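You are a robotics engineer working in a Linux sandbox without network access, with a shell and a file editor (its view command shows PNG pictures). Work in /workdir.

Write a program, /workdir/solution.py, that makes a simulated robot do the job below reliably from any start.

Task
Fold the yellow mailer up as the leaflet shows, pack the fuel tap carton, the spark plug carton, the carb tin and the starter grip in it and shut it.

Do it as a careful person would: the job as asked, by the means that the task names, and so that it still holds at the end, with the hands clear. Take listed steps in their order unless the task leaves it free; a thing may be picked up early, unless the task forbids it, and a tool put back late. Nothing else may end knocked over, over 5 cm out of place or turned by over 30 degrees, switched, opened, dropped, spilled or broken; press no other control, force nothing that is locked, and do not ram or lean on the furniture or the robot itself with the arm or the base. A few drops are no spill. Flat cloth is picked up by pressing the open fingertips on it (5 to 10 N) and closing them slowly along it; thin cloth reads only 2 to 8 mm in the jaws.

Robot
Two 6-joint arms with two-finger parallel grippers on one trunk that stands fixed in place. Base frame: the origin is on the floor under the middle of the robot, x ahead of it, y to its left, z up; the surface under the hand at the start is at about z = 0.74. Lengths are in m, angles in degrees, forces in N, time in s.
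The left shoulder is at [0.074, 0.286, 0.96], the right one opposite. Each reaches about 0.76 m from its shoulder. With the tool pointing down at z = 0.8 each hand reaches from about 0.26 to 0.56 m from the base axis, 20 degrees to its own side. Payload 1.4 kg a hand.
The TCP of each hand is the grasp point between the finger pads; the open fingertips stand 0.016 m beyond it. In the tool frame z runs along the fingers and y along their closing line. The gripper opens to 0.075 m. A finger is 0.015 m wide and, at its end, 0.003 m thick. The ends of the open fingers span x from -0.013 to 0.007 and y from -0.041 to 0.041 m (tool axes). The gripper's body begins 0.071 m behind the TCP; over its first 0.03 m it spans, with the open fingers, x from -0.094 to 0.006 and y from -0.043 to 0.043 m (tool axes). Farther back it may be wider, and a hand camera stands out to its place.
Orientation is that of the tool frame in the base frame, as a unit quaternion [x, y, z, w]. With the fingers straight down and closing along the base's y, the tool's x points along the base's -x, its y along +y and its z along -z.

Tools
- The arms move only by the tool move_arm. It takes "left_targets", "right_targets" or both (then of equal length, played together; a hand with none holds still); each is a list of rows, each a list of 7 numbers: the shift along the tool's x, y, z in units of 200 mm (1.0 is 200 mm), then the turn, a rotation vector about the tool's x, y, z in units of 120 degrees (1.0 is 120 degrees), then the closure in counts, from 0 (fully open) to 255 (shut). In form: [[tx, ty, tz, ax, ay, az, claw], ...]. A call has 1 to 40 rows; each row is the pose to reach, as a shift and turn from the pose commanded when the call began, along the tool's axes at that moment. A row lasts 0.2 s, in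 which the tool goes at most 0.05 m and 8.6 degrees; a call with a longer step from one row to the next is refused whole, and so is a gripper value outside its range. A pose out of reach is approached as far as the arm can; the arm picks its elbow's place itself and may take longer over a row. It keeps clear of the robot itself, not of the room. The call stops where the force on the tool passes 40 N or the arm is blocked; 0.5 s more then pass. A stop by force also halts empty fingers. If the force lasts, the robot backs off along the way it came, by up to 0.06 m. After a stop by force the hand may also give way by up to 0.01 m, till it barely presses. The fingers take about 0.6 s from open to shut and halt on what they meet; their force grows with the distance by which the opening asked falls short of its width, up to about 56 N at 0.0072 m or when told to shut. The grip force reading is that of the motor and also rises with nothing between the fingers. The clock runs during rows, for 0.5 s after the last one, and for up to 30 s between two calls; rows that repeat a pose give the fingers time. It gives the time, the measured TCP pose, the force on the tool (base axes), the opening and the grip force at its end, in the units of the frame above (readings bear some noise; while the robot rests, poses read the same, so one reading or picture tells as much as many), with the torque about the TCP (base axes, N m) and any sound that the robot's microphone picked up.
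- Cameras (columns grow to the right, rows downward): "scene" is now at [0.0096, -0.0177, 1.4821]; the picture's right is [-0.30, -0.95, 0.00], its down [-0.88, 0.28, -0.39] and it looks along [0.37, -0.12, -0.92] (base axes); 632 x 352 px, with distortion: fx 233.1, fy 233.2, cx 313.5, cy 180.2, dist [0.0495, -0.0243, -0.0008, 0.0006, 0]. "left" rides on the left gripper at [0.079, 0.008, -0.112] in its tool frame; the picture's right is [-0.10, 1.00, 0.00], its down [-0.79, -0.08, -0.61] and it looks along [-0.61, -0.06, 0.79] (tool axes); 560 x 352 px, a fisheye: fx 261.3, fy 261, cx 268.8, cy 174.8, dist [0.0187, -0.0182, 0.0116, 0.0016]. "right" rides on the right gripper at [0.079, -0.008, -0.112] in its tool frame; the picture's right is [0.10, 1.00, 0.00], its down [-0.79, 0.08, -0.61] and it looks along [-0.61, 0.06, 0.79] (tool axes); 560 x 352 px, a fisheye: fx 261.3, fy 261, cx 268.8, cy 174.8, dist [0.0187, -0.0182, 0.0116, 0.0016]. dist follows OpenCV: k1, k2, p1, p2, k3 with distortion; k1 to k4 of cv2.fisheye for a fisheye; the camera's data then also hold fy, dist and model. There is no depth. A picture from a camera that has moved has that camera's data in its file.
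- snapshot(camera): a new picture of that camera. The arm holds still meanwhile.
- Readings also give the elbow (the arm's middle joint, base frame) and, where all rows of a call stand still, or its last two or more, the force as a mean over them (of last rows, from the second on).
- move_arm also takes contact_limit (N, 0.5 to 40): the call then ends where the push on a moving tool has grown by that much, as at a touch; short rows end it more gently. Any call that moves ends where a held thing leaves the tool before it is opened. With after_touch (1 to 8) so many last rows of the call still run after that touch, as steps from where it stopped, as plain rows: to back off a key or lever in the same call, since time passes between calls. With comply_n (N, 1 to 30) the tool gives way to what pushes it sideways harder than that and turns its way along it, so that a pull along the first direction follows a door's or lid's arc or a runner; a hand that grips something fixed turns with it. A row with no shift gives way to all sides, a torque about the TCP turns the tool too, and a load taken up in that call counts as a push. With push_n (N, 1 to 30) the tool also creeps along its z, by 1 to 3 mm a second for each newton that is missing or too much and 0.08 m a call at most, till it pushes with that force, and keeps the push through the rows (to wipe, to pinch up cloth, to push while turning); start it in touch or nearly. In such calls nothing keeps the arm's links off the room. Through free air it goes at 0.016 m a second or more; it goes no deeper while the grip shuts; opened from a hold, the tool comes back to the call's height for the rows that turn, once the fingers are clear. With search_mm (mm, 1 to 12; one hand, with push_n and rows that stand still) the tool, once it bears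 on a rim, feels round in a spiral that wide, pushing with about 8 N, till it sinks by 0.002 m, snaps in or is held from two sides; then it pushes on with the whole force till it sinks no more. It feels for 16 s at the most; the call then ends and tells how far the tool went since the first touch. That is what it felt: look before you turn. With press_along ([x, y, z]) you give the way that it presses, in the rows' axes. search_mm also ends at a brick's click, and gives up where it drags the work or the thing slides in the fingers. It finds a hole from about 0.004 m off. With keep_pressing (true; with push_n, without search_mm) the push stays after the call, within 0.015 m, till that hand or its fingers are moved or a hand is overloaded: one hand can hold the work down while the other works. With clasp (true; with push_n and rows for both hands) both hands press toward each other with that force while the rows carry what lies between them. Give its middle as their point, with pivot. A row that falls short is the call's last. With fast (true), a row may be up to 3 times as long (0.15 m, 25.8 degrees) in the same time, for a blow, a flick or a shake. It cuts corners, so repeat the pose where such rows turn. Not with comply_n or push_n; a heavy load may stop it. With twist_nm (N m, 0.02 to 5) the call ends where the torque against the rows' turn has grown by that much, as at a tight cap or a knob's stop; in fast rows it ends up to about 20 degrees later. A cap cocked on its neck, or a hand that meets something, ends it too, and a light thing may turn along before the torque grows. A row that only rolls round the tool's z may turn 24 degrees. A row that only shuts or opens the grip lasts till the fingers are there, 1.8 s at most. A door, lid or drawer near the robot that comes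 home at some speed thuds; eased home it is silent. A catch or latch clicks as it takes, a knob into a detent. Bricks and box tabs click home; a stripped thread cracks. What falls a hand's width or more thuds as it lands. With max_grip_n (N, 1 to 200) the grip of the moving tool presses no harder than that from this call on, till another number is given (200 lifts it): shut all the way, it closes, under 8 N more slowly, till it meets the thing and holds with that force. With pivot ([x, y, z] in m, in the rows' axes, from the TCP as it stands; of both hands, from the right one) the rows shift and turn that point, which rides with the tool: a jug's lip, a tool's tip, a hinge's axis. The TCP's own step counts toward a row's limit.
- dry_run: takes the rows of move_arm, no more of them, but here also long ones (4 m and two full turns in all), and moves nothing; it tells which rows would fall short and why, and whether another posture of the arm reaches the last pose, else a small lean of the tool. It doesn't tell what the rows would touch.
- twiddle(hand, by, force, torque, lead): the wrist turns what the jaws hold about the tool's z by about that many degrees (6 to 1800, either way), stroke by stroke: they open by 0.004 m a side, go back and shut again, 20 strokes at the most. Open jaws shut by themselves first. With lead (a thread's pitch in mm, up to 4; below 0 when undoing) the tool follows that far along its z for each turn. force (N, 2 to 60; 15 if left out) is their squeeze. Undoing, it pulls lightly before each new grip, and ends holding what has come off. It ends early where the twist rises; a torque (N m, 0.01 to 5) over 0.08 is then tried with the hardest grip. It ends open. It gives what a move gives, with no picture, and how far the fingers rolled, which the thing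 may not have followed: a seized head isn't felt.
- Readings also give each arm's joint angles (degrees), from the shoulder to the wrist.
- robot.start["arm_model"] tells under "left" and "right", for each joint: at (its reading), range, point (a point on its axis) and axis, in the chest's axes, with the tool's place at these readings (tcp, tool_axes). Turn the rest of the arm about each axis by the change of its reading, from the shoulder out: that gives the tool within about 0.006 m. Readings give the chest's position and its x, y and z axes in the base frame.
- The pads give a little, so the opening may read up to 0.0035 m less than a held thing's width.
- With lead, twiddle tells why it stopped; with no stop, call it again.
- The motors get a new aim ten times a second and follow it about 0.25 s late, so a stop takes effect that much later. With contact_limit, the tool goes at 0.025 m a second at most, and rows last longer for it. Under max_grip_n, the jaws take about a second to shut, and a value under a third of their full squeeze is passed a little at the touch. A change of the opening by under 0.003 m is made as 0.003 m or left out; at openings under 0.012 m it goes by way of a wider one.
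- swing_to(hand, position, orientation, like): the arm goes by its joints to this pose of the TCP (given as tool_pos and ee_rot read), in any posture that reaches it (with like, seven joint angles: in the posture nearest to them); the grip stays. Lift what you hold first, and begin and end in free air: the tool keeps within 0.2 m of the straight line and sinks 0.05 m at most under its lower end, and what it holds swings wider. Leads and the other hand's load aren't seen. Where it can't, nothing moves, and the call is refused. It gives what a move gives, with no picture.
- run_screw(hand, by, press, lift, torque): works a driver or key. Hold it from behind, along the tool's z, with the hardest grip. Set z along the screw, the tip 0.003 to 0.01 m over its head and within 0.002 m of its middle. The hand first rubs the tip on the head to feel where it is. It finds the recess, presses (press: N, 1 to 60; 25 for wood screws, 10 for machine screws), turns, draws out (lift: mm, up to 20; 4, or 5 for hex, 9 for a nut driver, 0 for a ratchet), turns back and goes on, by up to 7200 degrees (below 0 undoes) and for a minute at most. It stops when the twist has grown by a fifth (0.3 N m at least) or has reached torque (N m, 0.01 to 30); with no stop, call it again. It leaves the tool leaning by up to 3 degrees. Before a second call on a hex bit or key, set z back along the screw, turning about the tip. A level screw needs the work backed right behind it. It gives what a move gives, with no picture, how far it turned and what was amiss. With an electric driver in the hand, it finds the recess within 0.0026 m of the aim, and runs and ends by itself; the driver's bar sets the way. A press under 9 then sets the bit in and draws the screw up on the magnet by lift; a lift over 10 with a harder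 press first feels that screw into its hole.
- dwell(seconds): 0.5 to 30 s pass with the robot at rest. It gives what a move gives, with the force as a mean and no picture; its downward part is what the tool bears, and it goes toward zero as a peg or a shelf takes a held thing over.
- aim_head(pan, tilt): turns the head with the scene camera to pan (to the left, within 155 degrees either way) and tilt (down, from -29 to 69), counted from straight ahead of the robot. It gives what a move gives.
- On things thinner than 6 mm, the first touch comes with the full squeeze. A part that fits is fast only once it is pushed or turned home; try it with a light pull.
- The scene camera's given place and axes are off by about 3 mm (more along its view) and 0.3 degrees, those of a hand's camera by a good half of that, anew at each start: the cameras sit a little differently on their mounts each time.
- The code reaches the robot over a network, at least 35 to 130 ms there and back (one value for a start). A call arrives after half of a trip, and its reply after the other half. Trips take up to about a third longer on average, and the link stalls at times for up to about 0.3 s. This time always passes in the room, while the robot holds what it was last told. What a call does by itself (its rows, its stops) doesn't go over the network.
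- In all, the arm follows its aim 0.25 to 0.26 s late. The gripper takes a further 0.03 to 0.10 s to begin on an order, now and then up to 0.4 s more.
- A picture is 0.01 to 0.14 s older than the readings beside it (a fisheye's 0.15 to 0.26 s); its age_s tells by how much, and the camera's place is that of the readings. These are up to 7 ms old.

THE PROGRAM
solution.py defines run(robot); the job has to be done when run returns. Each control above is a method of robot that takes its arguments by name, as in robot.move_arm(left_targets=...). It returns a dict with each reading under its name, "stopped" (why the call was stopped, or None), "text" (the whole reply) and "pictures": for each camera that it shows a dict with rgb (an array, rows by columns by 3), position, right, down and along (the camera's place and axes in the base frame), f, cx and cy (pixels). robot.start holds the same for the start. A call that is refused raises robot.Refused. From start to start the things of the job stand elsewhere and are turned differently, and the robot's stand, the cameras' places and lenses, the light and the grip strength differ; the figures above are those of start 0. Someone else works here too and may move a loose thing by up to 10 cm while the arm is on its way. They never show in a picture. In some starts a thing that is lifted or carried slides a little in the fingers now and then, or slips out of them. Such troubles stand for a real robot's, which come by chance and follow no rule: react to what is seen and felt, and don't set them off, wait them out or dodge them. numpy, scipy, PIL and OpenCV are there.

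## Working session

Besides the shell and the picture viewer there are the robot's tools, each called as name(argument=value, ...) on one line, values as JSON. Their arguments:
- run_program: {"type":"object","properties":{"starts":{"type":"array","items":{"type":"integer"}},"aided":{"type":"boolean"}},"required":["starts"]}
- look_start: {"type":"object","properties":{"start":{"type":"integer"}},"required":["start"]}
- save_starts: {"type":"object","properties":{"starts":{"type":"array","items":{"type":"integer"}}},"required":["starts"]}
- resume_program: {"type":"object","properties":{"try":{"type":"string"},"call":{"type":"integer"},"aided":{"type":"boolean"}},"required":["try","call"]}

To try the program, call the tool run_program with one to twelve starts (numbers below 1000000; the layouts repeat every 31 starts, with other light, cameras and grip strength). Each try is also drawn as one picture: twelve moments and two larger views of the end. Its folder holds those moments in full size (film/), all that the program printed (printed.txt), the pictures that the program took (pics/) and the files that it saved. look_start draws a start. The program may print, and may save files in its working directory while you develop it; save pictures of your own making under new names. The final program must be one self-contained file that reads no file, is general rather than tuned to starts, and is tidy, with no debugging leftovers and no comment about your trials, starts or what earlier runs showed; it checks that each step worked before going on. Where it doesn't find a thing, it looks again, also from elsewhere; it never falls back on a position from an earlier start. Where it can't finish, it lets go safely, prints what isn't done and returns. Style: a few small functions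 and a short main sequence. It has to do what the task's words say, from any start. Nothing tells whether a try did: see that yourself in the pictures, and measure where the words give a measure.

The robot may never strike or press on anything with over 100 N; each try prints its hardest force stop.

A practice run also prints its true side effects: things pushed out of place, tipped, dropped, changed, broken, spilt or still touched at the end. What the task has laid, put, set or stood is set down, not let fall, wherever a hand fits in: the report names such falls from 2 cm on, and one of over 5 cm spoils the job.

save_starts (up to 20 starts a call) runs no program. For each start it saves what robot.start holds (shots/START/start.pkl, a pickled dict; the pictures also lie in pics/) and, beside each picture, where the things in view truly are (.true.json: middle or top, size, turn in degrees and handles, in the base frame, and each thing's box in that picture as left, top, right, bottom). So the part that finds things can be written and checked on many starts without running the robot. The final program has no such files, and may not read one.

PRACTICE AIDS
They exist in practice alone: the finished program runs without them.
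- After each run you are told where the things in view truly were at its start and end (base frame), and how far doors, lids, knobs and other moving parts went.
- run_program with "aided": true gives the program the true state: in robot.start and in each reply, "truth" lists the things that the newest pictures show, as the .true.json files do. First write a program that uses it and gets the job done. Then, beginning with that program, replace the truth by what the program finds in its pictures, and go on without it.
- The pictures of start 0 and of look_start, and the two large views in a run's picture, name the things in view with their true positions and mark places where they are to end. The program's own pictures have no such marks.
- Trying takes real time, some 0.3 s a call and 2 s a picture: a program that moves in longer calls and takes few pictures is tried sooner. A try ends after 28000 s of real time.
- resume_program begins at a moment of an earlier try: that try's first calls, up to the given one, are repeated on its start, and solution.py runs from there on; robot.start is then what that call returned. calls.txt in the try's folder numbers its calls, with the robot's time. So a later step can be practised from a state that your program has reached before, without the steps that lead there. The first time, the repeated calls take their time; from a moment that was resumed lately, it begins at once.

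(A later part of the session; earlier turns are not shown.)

```bash
cd /workdir && cat src/a_geom.py src/b_arm.py src/c_box.py
```

```text
import re
from collections import namedtuple

import cv2
import numpy as np
from scipy import ndimage
from scipy.linalg import block_diag
from scipy.spatial.transform import Rotation

# Lengths are in mm and angles in degrees; a pose is a 4x4 matrix.
EX, EY, EZ = np.eye(3)
SIDE = {'left': 1, 'right': -1}


def unit(v):
    v = np.asarray(v, float)
    return v / (np.linalg.norm(v, axis=-1, keepdims=True) + 1e-12)


def frame(rot=np.eye(3), at=(0, 0, 0)):
    pose = np.eye(4)
    pose[:3, :3], pose[:3, 3] = rot, at
    return pose


def shift(x=0, y=0, z=0):
    return frame(at=(x, y, z))


def turn(axis, angle, about=(0, 0, 0)):
    rot = cv2.Rodrigues(np.asarray(axis, float) * np.radians(angle))[0]
    return frame(rot, about - rot @ np.asarray(about, float))


def inv(pose):
    return frame(pose[:3, :3].T, -pose[:3, :3].T @ pose[:3, 3])


def apply(pose, points):
    return np.asarray(points, float) @ pose[:3, :3].T + pose[:3, 3]


def rotvec(rot):
    return Rotation.from_matrix(rot).as_rotvec(degrees=True)


def gap(a, b):
    """Shift and turn (a rotation vector) that take pose a to pose b."""
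    return np.r_[b[:3, 3] - a[:3, 3], rotvec(b[:3, :3] @ a[:3, :3].T)]


def nudge(pose, step):
    return frame(turn(step[3:], 1)[:3, :3] @ pose[:3, :3], pose[:3, 3] + step[:3])


def twist(axis, about, at):
    """What one degree about an axis does to a pose at a point."""
    return np.r_[np.radians(np.cross(axis, at - about)), axis]


class Arm:
    """One arm's kinematics, and a model of how its true pose differs from its readings."""
    JOINTS = [0, 1, 3, 4, 5, 6]
    MIDDLE = np.array([30, 40, 90, 40, 90, 0])
    # Expected size of: joint offsets, joint gains, sag per N m, base tilt, base shift, camera shift, camera turn.
    SPREAD = np.r_[0.7, 1.5, 1.5, 4, 1.5, 1.5, [0.5] * 6, 0.1, 0.15, 0.6, 0.6, 0.5, 1, 12, 4, 4, [1.5] * 3, [0.25] * 3]

    def __init__(self, start, name):
        model, chest = start['arm_model'][name], np.array(start['chest position'])
        self.name, self.side = name, SIDE[name]
        self.at, self.range, self.axes = (np.array(model[k])[self.JOINTS] for k in ('at', 'range', 'axis'))
        self.axes = unit(self.axes)
        self.points = 1000 * (np.array(model['point'])[self.JOINTS] + chest)
        self.home = frame(Rotation.from_matrix(np.transpose(model['tool_axes'])).as_matrix(), 1000 * (model['tcp'] + chest))
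        self.error = np.zeros(len(self.SPREAD))
        self.read(start)
        self.set_aim((self.q, np.zeros(3), self.width))
        self.mount = inv(self.reading) @ camera_pose(start['pictures'][name])

    def read(self, reply):
        name = self.name
        self.reading = frame(Rotation.from_quat(reply[name + '_ee_rot']).as_matrix(), 1000 * np.array(reply[name + '_tool_pos']))
        self.q = self.solve(self.reading, np.array(reply[name + '_joint angles'])[self.JOINTS], self.nominal)[0]
        self.width, self.force = 1000 * reply[name + '_grip_width'], np.array(reply[name + '_force'])

    def nominal(self, q):
        """The tool's pose at these joint angles, with each joint's place and axis."""
        pose, points, axes = np.eye(4), [], []
        for point, axis, angle in zip(self.points, self.axes, q - self.at):
            points.append(apply(pose, point))
            axes.append(pose[:3, :3] @ axis)
            pose = pose @ turn(axis, angle, point)
        return pose @ self.home, np.array(points), np.array(axes)

    def joint_terms(self, q):
        """How each offset, gain and sag coefficient enters the joint angles."""
        tool, points, axes = self.nominal(q)
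        masses = np.array([1.4, 1.0, 0.8, 0.7])
        centres = np.array([points[1:3].mean(0), points[2:4].mean(0), points[3::2].mean(0), apply(tool, [0, 0, -110])])
        torque = [np.cross(masses[i:] @ (centres[i:] - points[i + 1]), -0.0098 * EZ) @ axes[i + 1] for i in range(4)]
        return np.c_[np.eye(6), np.diag((q - self.MIDDLE) / 57), np.eye(6)[:, 1:5] * torque]

    def actual(self, q):
        """Like nominal, for where the arm truly is at these readings."""
        error = self.error
        tool, points, axes = self.nominal(q + self.joint_terms(q) @ error[:16])
        base = shift(*error[18:21]) @ turn([*error[16:18], 0], 1, self.points[0])
        return base @ tool, apply(base, points), axes @ base[:3, :3].T

    def camera(self, q):
        """The hand camera's true pose, and its change with each term of the error."""
        tool, points, axes = self.actual(q)
        pose = tool @ self.mount @ nudge(np.eye(4), self.error[21:])
        at, rot = pose[:3, 3], pose[:3, :3]
        joints = np.array([twist(a, p, at) for a, p in zip(axes, points)]).T
        return pose, np.c_[joints @ self.joint_terms(q), twist(EX, points[0], at), twist(EY, points[0], at),
                           np.eye(6)[:, :3], np.kron(np.eye(2), rot)]

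    def solve(self, pose, q, forward):
        """Joint angles near q that give this pose, and by how much they miss it."""
        weight = np.array([1, 1, 1, 3, 3, 3])
        for _ in range(40):
            tool, points, axes = forward(q)
            miss = gap(tool, pose) * weight
            if np.linalg.norm(miss) < 0.03:
                break
            jac = np.c_[np.radians(np.cross(axes, tool[:3, 3] - points)), axes].T * weight[:, None]
            step = jac.T @ np.linalg.solve(jac @ jac.T + 0.01 * np.eye(6), miss)
            q = np.clip(q + step * min(1, 25 / np.abs(step).max()), *self.range.T)
        return q, np.linalg.norm(miss)

    def tips(self, q):
        return self.actual(q)[0] @ shift(z=16)

    def reach(self, tips, q):
        """Joint angles near q that truly bring the fingertips to this pose."""
        q, miss = self.solve(tips @ shift(z=-16), q, self.actual)
        if miss > 1:
            raise Trouble(f'the {self.name} hand cannot reach {tips[:3, 3].round()}')
        return q

    def pressing(self, q, force):
        """The pose to command so that the soft joints push with this force at q."""
        tool, points, axes = self.actual(q)
        torque = np.cross(axes, apply(tool, [0, 0, 16]) - points) @ force / 1000
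        return self.nominal(q + np.degrees(torque / STIFFNESS))[0]

    def load(self):
        """The force with which the fingertips push now, from how far the soft joints trail their command."""
        tool, points, axes = self.actual(self.q)
        lever = np.cross(axes, apply(tool, [0, 0, 16]) - points) / 1000
        return self.aim[1] + np.linalg.solve(lever.T / STIFFNESS @ lever, self.tips(self.aim[0])[:3, 3] - self.tips(self.q)[:3, 3]) / 1000

    def set_aim(self, aim):
        self.aim, self.command = aim, self.pressing(*aim[:2])

    def targets(self, aims):
        """The rows of move_arm for these aims."""
        steps = [(inv(self.command) @ self.pressing(q, force), opening) for q, force, opening in aims]
        return [np.r_[step[:3, 3] / 200, rotvec(step[:3, :3]) / 120, np.clip(255 - 3.4 * opening, 0, 255)].tolist()
                for step, opening in steps]

    # Balls (x, y, z, radius) that outline a finger, half of the hand, the wrist and the forearm.
    BALLS = [np.array(b, float) for b in (
        [(8, 5, 14, 4), (4, 14, -5, 5), (8, 17, -36, 9), (-27, 13, -23, 6), (-62, 26, -53, 8), (4, 22, -64, 11), (-93, 19, -72, 9)],
        [(-88, 29, -97, 9), (-6, 44, -91, 8), (-50, 36, -110, 12), (-43, 0, -140, 28), (-44, 0, -175, 33),
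         (104, 6, -120, 9), (90, 6, -136, 11), (80, 8, -112, 10), (48, 0, -108, 11)],
        [(73, -12, -3, 24), (68, -12, 32, 23), (2, 16, 56, 34), (9, -17, 54, 36), (-64, 6, -5, 26)],
        [(-20, 0, 13, 44), (18, 0, 50, 35), (12, 0, 100, 37), (20, 0, 150, 35), (20, 0, 200, 35)])]

    def outline(self, joints, opening):
        """Balls that outline the hand, wrist and forearm, from the result of nominal or actual."""
        tool, points, axes = joints
        wrist, mirror = apply(tool, [-44, 0, -166]), np.diag([1, -1, 1, 1])
        back, fore = unit(points[3] - wrist), unit(points[2] - points[3])
        finger = shift(0, opening / 2)
        frames = [(tool @ finger, 0), (tool @ mirror @ finger, 0), (tool, 1), (tool @ mirror, 1),
                  (frame(np.c_[axes[4], axes[3], back], wrist), 2), (frame(np.c_[np.cross(axes[3], fore), axes[3], fore], points[3]), 3)]
        return np.vstack([np.c_[apply(f, self.BALLS[i][:, :3]), self.BALLS[i][:, 3]] for f, i in frames])


def apart(a, b):
    """The clearance between two sets of balls."""
    return (np.linalg.norm(a[:, None, :3] - b[:, :3], axis=2) - a[:, 3:] - b[:, 3]).min()


def off_stand(balls):
    """The clearance between balls and the beam that the arms stand on."""
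    return (np.hypot(np.maximum(balls[:, 0] - 152, 0), balls[:, 2] - np.clip(balls[:, 2], 797, 863)) - balls[:, 3]).min()


def camera_pose(picture):
    axes = np.transpose([picture[k] for k in ('right', 'down', 'along')])
    return frame(Rotation.from_matrix(axes).as_matrix(), 1000 * np.asarray(picture['position']))


def mirrored(points):
    return [(x, -y) for x, y in points[::-1]]


def blank_panels():
    """Each panel's parent, a point on its crease, the way it extends from there, and its outline, in the flat blank.

    The blank's x runs from the front wall to the lid and its y to the left; side is 1 (left) or -1 (right).
    """
    def whole(half):
        return half + mirrored(half)

    panels = {'base': (None, None, None, whole([(66.5, 108.2), (-66.5, 108.2)])),
              'front': ('base', (-66.5, 0), -EX, whole([(-66.5, 104.9), (-129.5, 104.9), (-129.5, 12), (-121, 8.5), (-117.5, 0.1)])),
              'back': ('base', (66.5, 0), EX, whole([(129.5, 104.9), (66.5, 104.9)])),
              'lid': ('back', (129.5, 0), EX, whole([(259.5, 97.4), (129.5, 97.4)])),
              'tuck': ('lid', (259.5, 0), EX, whole([(316.5, 74.5), (311.2, 87.2), (298.5, 92.5), (259.5, 92.5)]))}
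    ear = [(126, 104.9), (126, 143), (110, 167.2), (74, 167.2), (70, 163), (70, 104.9)]
    inner = [(63.5, 178.1), (60.5, 238.3), (47, 238.3), (46, 241), (24.5, 241), (23.5, 238.3)]
    inner += [(-x, y) for x, y in inner[::-1]]
    wing = [(255, 97.4), (235, 151.5), (183, 151.5), (150, 128), (135, 110), (131, 97.4)]
    for side in (1, -1):
        for name, parent, crease, outline in (
                ('front ear', 'front', 104.9, [(-x, y) for x, y in ear[::-1]]), ('back ear', 'back', 104.9, ear),
                ('outer', 'base', 108.2, [(67, 108.2), (67, 171.2), (-67, 171.2), (-67, 108.2)]),
                ('top', ('outer', side), 171.2, [(65, 171.2), (65, 178.1), (-65, 178.1), (-65, 171.2)]),
                ('inner', ('top', side), 178.1, inner), ('wing', 'lid', 97.4, wing)):
            panels[name, side] = (parent, (0, side * crease), side * EY, outline if side > 0 else mirrored(outline))
    return panels


PANELS = blank_panels()


def panel_poses(angles):
    """Where each panel of the flat blank goes when the creases stand at these angles."""
    poses = {'base': np.eye(4)}
    for name, (parent, crease, way, _) in list(PANELS.items())[1:]:
        poses[name] = poses[parent] @ turn(np.cross(way, EZ), angles.get(name, 0), (*crease, 1.5))
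    return poses
```

```bash
cd /workdir && cat src/d_rig.py src/e_eye.py; cat dev_err.py dev.py 2>/dev/null || cat src/dev_err.py src/dev.py
```

```text
MIRROR = np.diag([1., -1, 1, 1])
STIFFNESS = np.array([80, 80, 80, 10, 10, 10])
TABLE = shift(z=740)
Tip = namedtuple('Tip', 'pose opening force')


def tip(x, y, z, yaw=0, pitch=0, lean=0, opening=0, finger=0, force=(0, 0, 0)):
    """A way point of the right hand's fingertips; the left hand takes its mirror image.

    Pitch points the fingers away from the camera's side, lean towards +y. With finger (-1 or 1) the place is that of
    one open finger. Force (N) is what the tips are to push with.
    """
    pose = shift(x, y, z) @ turn(EZ, yaw) @ turn(EX, lean) @ turn(EY, 180 - pitch) @ shift(0, -finger * opening / 2)
    return Tip(pose, opening, np.array(force, float))


class Trouble(Exception):
    """A step did not work."""


class Rig:
    """Moves the two arms through way points."""

    def __init__(self, robot):
        self.robot = robot
        self.arms = {side: Arm(robot.start, name) for name, side in SIDE.items()}
        self.box = TABLE
        self.angles = {}

    def place(self, side, point, base):
        """A way point in the robot's frame."""
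        if side > 0:
            point = Tip(MIRROR @ point.pose @ MIRROR, point.opening, point.force * [1, -1, 1])
        return Tip(base @ point.pose, point.opening, base[:3, :3] @ point.force)

    def plan(self, ways, pace, straight):
        """For each row, each arm's joint angles, force and opening."""
        last = {side: self.arms[side].aim for side in ways}
        rows = []
        for points in zip(*ways.values()):
            goals = dict(zip(ways, points))
            ends = {side: self.arms[side].reach(goals[side].pose, last[side][0]) for side in ways}
            starts = {side: self.arms[side].tips(last[side][0]) for side in ways}
            count = 1
            for side, goal in goals.items():
                step = gap(starts[side], goal.pose)
                count = max(count, np.linalg.norm(step[:3]) / pace, np.linalg.norm(step[3:]) / min(6, pace),
                            np.abs(ends[side] - last[side][0]).max() / 6, np.linalg.norm(goal.force - last[side][1]) * 4 / pace)
            for share in np.linspace(0, 1, int(np.ceil(count)) + 1)[1:]:
                row = {}
                for side, goal in goals.items():
                    q, force, opening = (a + (b - a) * share for a, b in zip(last[side], (ends[side], goal.force, goal.opening)))
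                    if straight:
                        q = self.arms[side].reach(nudge(starts[side], gap(starts[side], goal.pose) * share), q)
                    row[side] = q, force, opening
                rows.append(row)
            last = rows[-1]
        return rows

    def play(self, rows, **options):
        """Sends the rows; tells whether they ran to their end. Card that slides out of the jaws is no reason to stop."""
        while rows:
            part = rows[:40]
            targets = {self.arms[side].name + '_targets': self.arms[side].targets([row[side] for row in part]) for side in part[0]}
            reply = self.reply = self.robot.move_arm(**targets, **options)
            stop = reply['stopped'] or ''
            at = re.search(r'row (\d+)', stop)
            done = min(int(at[1]), len(part)) if at else len(part)
            aims = {side: part[done - 1].get(side, arm.aim) for side, arm in self.arms.items()}
            for side, arm in self.arms.items():
                arm.read(reply)
                arm.set_aim((arm.q, np.zeros(3), aims[side][2]) if stop else aims[side])
            if stop and 'left the tool' not in stop:
                return False
            if stop:
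                self.play([{side: [a + (b - a) * share for a, b in zip(arm.aim, aims[side])] for side, arm in self.arms.items()}
                           for share in (0.25, 0.5, 0.75, 1)])
            rows = rows[done:]
        return True

    def move(self, ways, pace=8, base=None, straight=True, **options):
        """Takes the hands (a dict by side) through their way points, at pace mm a row."""
        base = self.box if base is None else base
        ways = {side: [self.place(side, point, base) for point in way] for side, way in ways.items()}
        return self.play(self.plan(ways, pace, straight), **options)

    def go(self, side, *way, **options):
        return self.move({side: way}, **options)

    def load(self, side):
        """The hand's push in the box's frame, mirrored for the left hand."""
        return self.arms[side].load() @ self.box[:3, :3] * [1, -side, 1]

    def travel(self, side, *way, **options):
        return self.move({side: way}, pace=30, straight=False, **options)

    def where(self, side):
        """The fingertips' place in the box's frame, mirrored for the left hand."""
        arm = self.arms[side]
        return (inv(self.box) @ arm.tips(arm.q))[:3, 3] * [1, -side, 1]

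    def aim(self, side):
        """The way point that this hand was last sent to."""
        arm = self.arms[side]
        q, force, opening = arm.aim
        return self.place(side, Tip(inv(self.box) @ arm.tips(q), opening, force @ self.box[:3, :3]), np.eye(4))


class View:
    """A picture, sorted into yellow card, wood and the rest."""

    def __init__(self, picture):
        self.picture, self.pose = picture, camera_pose(picture)
        self.red, self.green, self.blue = np.log(cv2.GaussianBlur(picture['rgb'].astype(np.float32), (0, 0), 0.7) + 4).transpose(2, 0, 1)
        self.warm = (self.red - self.blue > 0.45) & (self.red - self.green > -0.1) & (self.red > 3.1)
        self.yellow = 2.3 * self.green - 1.3 * self.red - self.blue - 0.44
        self.vote = (np.clip(5 * self.yellow, -1, 1) * self.warm)[::2, ::2]

    def project(self, points):
        x, y, z = np.moveaxis(apply(inv(self.pose), points), -1, 0)
        lens = self.picture
        if lens['model'] == 'fisheye':
            radius = np.hypot(x, y) + 1e-9
            angle = np.arctan2(radius, z)
            scale = angle * np.polyval([*lens['dist'][::-1], 1], np.minimum(angle, 1.3) ** 2) / radius
            u, v = x * scale, y * scale
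        else:
            k1, k2, p1, p2, k3 = lens['dist']
            x, y = x / np.maximum(z, 1), y / np.maximum(z, 1)
            square = np.minimum(x * x + y * y, 3)
            scale = np.polyval([k3, k2, k1, 1], square)
            u, v = x * scale + 2 * p1 * x * y + p2 * (square + 2 * x * x), y * scale + p1 * (square + 2 * y * y) + 2 * p2 * x * y
        return np.stack([lens['f'] * u + lens['cx'], lens['fy'] * v + lens['cy']], -1)

    def silhouette(self, rims):
        """The mailer's panels drawn at half the picture's size."""
        mask = np.zeros(self.vote.shape, np.uint8)
        for pixels in np.split(self.project(rims), RIM_ENDS):
            cv2.fillPoly(mask, [np.round(8 * pixels).astype(np.int32)], 1, shift=4)
        return mask

    def edges(self, rims, axes, reach):
        """Where the mailer's outline meets the wood: which rim points, their miss in pixels, and its change with their place."""
        middle = (rims + rims[RIM_NEXT]) / 2
        along = unit(rims[RIM_NEXT] - rims)
        pixels = self.project(middle)
        slopes = self.project(middle[:, None] + np.eye(3)) - pixels[:, None]
        normal = unit(np.einsum('ni,nij->nj', along, slopes)) @ [[0, 1], [-1, 0]]
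        slope = np.einsum('nij,nj->ni', slopes, normal)
        outward = np.sign((np.cross(along, axes) * slope).sum(1))[:, None]
        normal, slope = normal * outward, slope * outward
        pixels = pixels + normal * 1.5 * np.abs((axes * slope).sum(1))[:, None]
        free = np.flatnonzero(sample(self.silhouette(rims), (pixels + 4 * normal) / 2, 0, 1) == 0)
        steps = np.arange(-reach - 3, reach + 4)
        line = pixels[free, None] + steps[:, None] * normal[free, None]
        yellow, warm = sample(self.yellow, line), sample(self.warm, line, 0)
        inside, before, after, outside = yellow[:, 1:-6], yellow[:, 3:-4], yellow[:, 4:-3], yellow[:, 6:-1]
        found = (before > 0) & (after <= 0) & (inside > 0.05) & (outside < -0.05) & (inside - outside > 0.3)
        found &= warm[:, :-7] & warm[:, 4:-3] & warm[:, 7:]
        miss = np.where(found, steps[3:-4] + before / np.maximum(before - after, 1e-6), np.inf)
        miss = np.take_along_axis(miss, np.abs(miss).argmin(1)[:, None], 1)[:, 0]
        seen = np.isfinite(miss)
        return free[seen], miss[seen], slope[free[seen]]


def sample(image, pixels, order=1, beyond=0):
    return ndimage.map_coordinates(image, [pixels[..., 1], pixels[..., 0]], order=order, cval=beyond)


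def rim(outline):
    corners = np.array(outline, float)
    return np.vstack([np.linspace(a, b, int(np.linalg.norm(b - a) / 7) + 1, endpoint=False)
                      for a, b in zip(corners, np.roll(corners, -1, 0))])


def lineage(name):
    return [] if name == 'base' else [name] + lineage(PANELS[name][0])


CREASES = list(PANELS)[1:]
RIMS = [np.pad(rim(panel[3]), ((0, 0), (0, 1)), constant_values=1.5) for panel in PANELS.values()]
RIM_PANEL = np.repeat(np.arange(len(RIMS)), [len(points) for points in RIMS])
RIM_ENDS = np.flatnonzero(np.diff(RIM_PANEL)) + 1
RIM_NEXT = np.concatenate([np.roll(part, -1) for part in np.split(np.arange(len(RIM_PANEL)), RIM_ENDS)])
MOVED_BY = np.array([[crease in lineage(name) for crease in CREASES] for name in PANELS])[RIM_PANEL]


class Tracker:
    """A Kalman filter for the errors of both arms and of the scene camera, the mailer's place and its creases' angles.

    It fits the outline of the mailer's panels to that of the yellow card in the pictures.
    """
    ERRORS = {'left': slice(0, 27), 'right': slice(27, 54), 'scene': slice(54, 60)}
    PLACE, ANGLES = slice(60, 63), slice(63, 79)

    def __init__(self, arms):
        self.arms = {arm.name: arm for arm in arms}
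        self.state = np.zeros(79)
        self.cov = np.diag(np.r_[Arm.SPREAD, Arm.SPREAD, 3, 3, 4, [0.3] * 3, np.zeros(19)] ** 2)
        for arm in arms:
            arm.error = self.state[self.ERRORS[arm.name]]

    @property
    def box(self):
        x, y, yaw = self.state[self.PLACE]
        return TABLE @ shift(x, y) @ turn(EZ, yaw)

    @property
    def angles(self):
        return dict(zip(CREASES, self.state[self.ANGLES]))

    def expect(self, index, value, spread):
        """Forgets what was known of one term of the state."""
        self.state[index] = value
        self.cov[index], self.cov[:, index] = 0, 0
        self.cov[index, index] = spread ** 2

    def mailer(self):
        """The panels' rim points with their normals, and a point on each crease with its axis."""
        poses = [self.box @ pose for pose in panel_poses(self.angles).values()]
        creases = [(apply(pose, (*at, 1.5)), pose[:3, :3] @ np.cross(way, EZ))
                   for pose, (_, at, way, _) in zip(poses[1:], list(PANELS.values())[1:])]
        return np.vstack(list(map(apply, poses, RIMS))), np.array(poses)[RIM_PANEL, :3, 2], np.array(creases)

    def camera(self, name, view):
        """The camera's true pose, and its change with each term of its error."""
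        if name in self.arms:
            return self.arms[name].camera(self.arms[name].q)
        given = camera_pose(view.picture)
        return given @ nudge(np.eye(4), self.state[self.ERRORS[name]]), np.kron(np.eye(2), given[:3, :3])

    def score(self, views):
        rims = self.mailer()[0]
        return sum((view.silhouette(rims) * view.vote).sum() for view in views.values())

    def fit(self, views, reaches=(30, 24, 18, 12, 8, 6, 4, 3, 3)):
        """Brings the state into line with the pictures; gives its new covariance and the number of edge points that fit."""
        prior = np.r_[self.state, np.zeros(6 * len(views))]
        state, wobble = prior.copy(), np.tile([0.8] * 3 + [0.2] * 3, len(views))
        certainty = np.linalg.inv(block_diag(self.cov + 1e-6 * np.eye(79), np.diag(wobble ** 2)))
        for reach in reaches:
            rims, normals, creases = self.mailer()
            matrix, vector, count = certainty.copy(), certainty @ (prior - state), 0
            for number, (name, view) in enumerate(views.items()):
                own = slice(79 + 6 * number, 85 + 6 * number)
                pose, change = self.camera(name, view)
                view.pose = nudge(pose, state[own])
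                which, miss, slope = view.edges(rims, normals, reach if name in self.arms else max(3, reach // 2))
                points = (rims + rims[RIM_NEXT])[which] / 2
                jac = np.zeros((len(which), len(state)))
                jac[:, own] = -np.c_[slope, np.radians(np.cross(points - pose[:3, 3], slope))]
                jac[:, self.ERRORS[name]] = jac[:, own] @ change
                jac[:, self.PLACE] = np.c_[slope[:, :2], np.radians(np.cross(points - self.box[:3, 3], slope)[:, 2])]
                lever = np.cross(creases[:, 1], points[:, None] - creases[:, 0])
                jac[:, self.ANGLES] = np.radians(np.einsum('nci,ni->nc', lever, slope)) * MOVED_BY[which]
                noise = 0.5 + (slope ** 2).sum(1) + (reach / 6) ** 2
                weight = 1 / (noise + miss ** 2)
                matrix += jac.T * weight @ jac
                vector += jac.T @ (weight * miss)
                count += (miss ** 2 < noise).sum()
            state += np.linalg.solve(matrix, vector)
            self.state[:] = state[:79]
        return np.linalg.inv(matrix)[:79, :79], count

    def scan(self, views, index, values, cost):
        """Sets terms of the state to those of the values that explain the pictures best."""
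        scores = []
        for value in values:
            self.state[index] = value
            scores.append(self.score(views))
        self.state[index] = values[np.argmax(scores - cost)]

    def find(self, view):
        """Looks for the mailer all over the table in the scene picture."""
        card = ndimage.binary_opening(top_view(view, view.yellow * view.warm, GRID) > 0, iterations=2)
        blobs, count = ndimage.label(card)
        if not count:
            raise Trouble('the mailer is not in sight')
        spot = GRID[blobs == np.bincount(blobs[card]).argmax()].mean(0)[:2]
        self.scan({'scene': view}, self.PLACE, [(*spot - turn(EZ, yaw)[:2, 0] * ahead, yaw)
                                                for yaw in range(-180, 180, 10) for ahead in (0, 30, 60, 90)], np.zeros(1))
        for index, spread in zip((60, 61, 62), (30, 30, 10)):
            self.expect(index, self.state[index], spread)


def grid(x, y, length, width, step):
    """Points on the table round (x, y)."""
    rows, columns = np.mgrid[-length / 2:length / 2:step, -width / 2:width / 2:step]
    return np.stack([x + rows, y + columns, 0 * rows + TABLE[2, 3]], -1)


def top_view(view, image, points):
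    return sample(image, view.project(points), beyond=np.nan)


GRID = grid(460, 0, 620, 1160, 3)
ERR={20: {'left': [-0.363, 1.741, -0.611, 4.836, -0.437, -1.074, -0.197, -0.199, -0.599, -0.525, 0.012, 0.044, -0.039, -0.023, 0.473, 0.313, 0.376, -1.437, 14.412, 0.929, -4.901, 1.42, 0.382, -0.711, -0.086, 0.122, 0.025], 'right': [-0.007, 1.186, -0.145, 2.015, -0.529, 0.012, -0.455, -0.216, -0.285, -0.372, -0.144, -0.128, -0.013, 0.018, 0.169, 0.14, -0.117, -0.658, 7.625, -3.625, 0.203, -0.15, 0.158, -2.165, 0.121, 0.183, 0.157]}, 23: {'left': [-0.454, -0.418, 0.024, -4.423, -1.428, -1.36, -0.53, 0.115, -0.149, -0.242, 0.026, -0.035, 0.006, 0.047, 0.184, 0.109, 0.139, -0.415, -20.188, 2.0, -1.096, 0.161, 0.886, -1.298, -0.012, -0.16, -0.089], 'right': [-0.001, -0.471, 0.784, 0.02, -0.179, -1.172, 0.344, 0.294, -0.211, -0.277, -0.706, 0.029, 0.027, 0.161, 0.356, 0.112, 0.108, -1.197, 4.444, 3.448, -0.814, 0.23, -1.44, 0.582, -0.181, 0.131, 0.045]}}


import pickle,glob,os
_LOG=open('log.txt','w')
def log(*a): print(*a,file=_LOG,flush=True)
np.set_printoptions(precision=1,suppress=True,linewidth=200)
TN={'front wall':'front','back wall':'back','lid':'lid','tuck flap':'tuck'}
for _n,_s in SIDE.items():
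    for _a,_b in (('front ear','front ear'),('back ear','back ear'),('outer wall','outer'),('wall top','top'),('inner wall','inner'),('lid wing','wing')): TN[_n+' '+_a]=(_b,_s)
def sh(n): return n if isinstance(n,str) else 'LR'[n[1]<0]+{'front ear':'Fe','back ear':'Be'}.get(n[0],n[0][0])
class Count:
    def __init__(s,r,n=0): s.r=r; s.n=n; s.start=r.start; s.Refused=r.Refused; s.t=0
    def __getattr__(s,k):
        def f(**kw):
            s.n+=1; r=getattr(s.r,k)(**kw); s.t=r.get('time',s.t)
            for l in r.get('text','').split('\n'):
                if any(w in l for w in ('click','thud','crack','out of reach','as far as','left the tool')): log('   TEXT',l[-150:])
            return r
        return f
def true_state(truth):
    T={t['name'][14:]:t for t in truth if t['name'].startswith('yellow mailer')}
    ang={TN[n]:t['now'] for n,t in T.items() if n in TN}
    def incl(n):
        a=np.array(T[n]['axis']); a*=np.sign(a[2]) or 1; return np.degrees(np.arctan2(a[2],np.hypot(*a[:2])*np.sign(a[0])))
    if '' in T and T['']['tilt']<3:
        for n in T:
            if 'back ear' in n and 'back' not in ang: ang['back']=incl(n)
            if 'front ear' in n and 'front' not in ang: ang['front']=180-incl(n) if incl(n)>1 else 0
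        for n in T:
            if 'wing' in n and 'back' in ang and 'lid' not in ang: ang['lid']=incl(n)-ang['back']
    box=None
    if '' in T: t=T['']; box=shift(1000*t['centre'][0],1000*t['centre'][1],740)@turn(EZ,t['yaw']+90)
    return box,ang,T
class DevRig(Rig):
    quiet=False; npic=0
    def move(s,ways,**kw):
        ok=Rig.move(s,ways,**kw)
        if not ok:
            log('STOP',s.reply['stopped'][:400],*[(s.where(k),s.arms[k].force,s.arms[k].width,s.arms[k].q) for k in ways])
            if 'contact_limit' not in kw and 'left the tool' not in s.reply['stopped']: s.snap('scene'); raise Trouble('stopped')
        if kw.get('straight',True) and not s.quiet:
            for side,w in ways.items():
                a=s.arms[side]; T=s.place(side,w[-1],s.box if kw.get('base') is None else kw['base']).pose; m=[1,-side,1]
                log(s.robot.n,'LR'[side<0],w[-1].pose[:3,3].round(),'e',(a.tips(a.q)-T)[:3,3]@s.box[:3,:3]*m,'F',a.force@s.box[:3,:3]*m,'w',round(a.width,1))
        return ok
    def play(s,rows,**kw):
        near=np.array([999.,999])
        for row in rows:
            O=[a.outline(a.nominal(row.get(k,a.aim)[0]),row.get(k,a.aim)[2]) for k,a in s.arms.items()]
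            near=np.minimum(near,(apart(*O),min(map(off_stand,O))))
        if near.min()<20: log('   near',near)
        if near.min()<2: raise Trouble('too near')
        return Rig.play(s,rows,**kw)
    def snap(s,cam='scene',setbox=False):
        cam={1:'left',-1:'right'}.get(cam,cam)
        r=s.robot.snapshot(camera=cam); box,ang,T=true_state(r['truth']); o=''; s.truth=r['truth']
        if box is not None:
            B=inv(s.box)@box; e=np.r_[B[:2,3],1000*T['']['centre'][2]-741,rotvec(B[:3,:3])[2],T['']['tilt']]
            if np.abs(e).max()>1.4: o=f'box{e.round()}'
            if setbox: s.box=box
        s.angles.update(ang)
        log(f'  pic{s.npic}',o,*[f"{sh(n)}={round(a)}" for n,a in ang.items() if abs(a)>0.7 and (n not in s.said or abs(s.said[n]-a)>0.9)],*[f"{sh(n)}=0" for n,a in ang.items() if abs(a)<=0.7 and abs(s.said.get(n,0))>2]); s.npic+=1
        s.said.update({n:a for n,a in ang.items() if abs(s.said.get(n,99)-a)>0.9})
        PICS.append(dict(cam=cam,pic=r['pictures'][cam],truth=r['truth'],q={k:a.q for k,a in s.arms.items()},w={k:a.width for k,a in s.arms.items()},box=s.box,angles=dict(s.angles)))
        return r
PICS=[]
def dev_run(robot,stages,start=20):
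    "stages: list of functions; state is saved after each so that resume_program can go on"
    if 'arm_model' in robot.start and robot.start['time']<0.01:
        rig=DevRig(Count(robot)); first=0; rig.said={}
        for a in rig.arms.values(): a.error=np.array(ERR[start][a.name])
        rig.box=true_state(robot.start['truth'])[0]
    else:
        S=[s for f in sorted(glob.glob('/workdir/runs/*/states.pkl')) for s in pickle.load(open(f,'rb')) if abs(s['t']-robot.start['time'])<0.02][-1]
        rig=DevRig.__new__(DevRig); rig.__dict__.update(S['rig']); rig.robot=Count(robot,S['n']); first=S['stage']; rig.arms={}; rig.npic=0
        for k,d in S['arms'].items(): rig.arms[k]=a=Arm.__new__(Arm); a.__dict__.update(d)
    states=[]
    try:
        for i,f in list(enumerate(stages))[first:]:
            f(rig); r=rig.robot.dwell(seconds=0.5)
            log(f'== stage {i} {f.__name__} done at call {rig.robot.n}')
            states.append(pickle.loads(pickle.dumps(dict(t=r['time'],n=rig.robot.n,stage=i+1,rig={k:v for k,v in rig.__dict__.items() if k not in('robot','arms','reply')},arms={k:a.__dict__ for k,a in rig.arms.items()}))))
    except Trouble as e: log('TROUBLE',e)
    finally:
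        pickle.dump(states,open('states.pkl','wb')); pickle.dump(PICS,open('pics.pkl','wb'))
```

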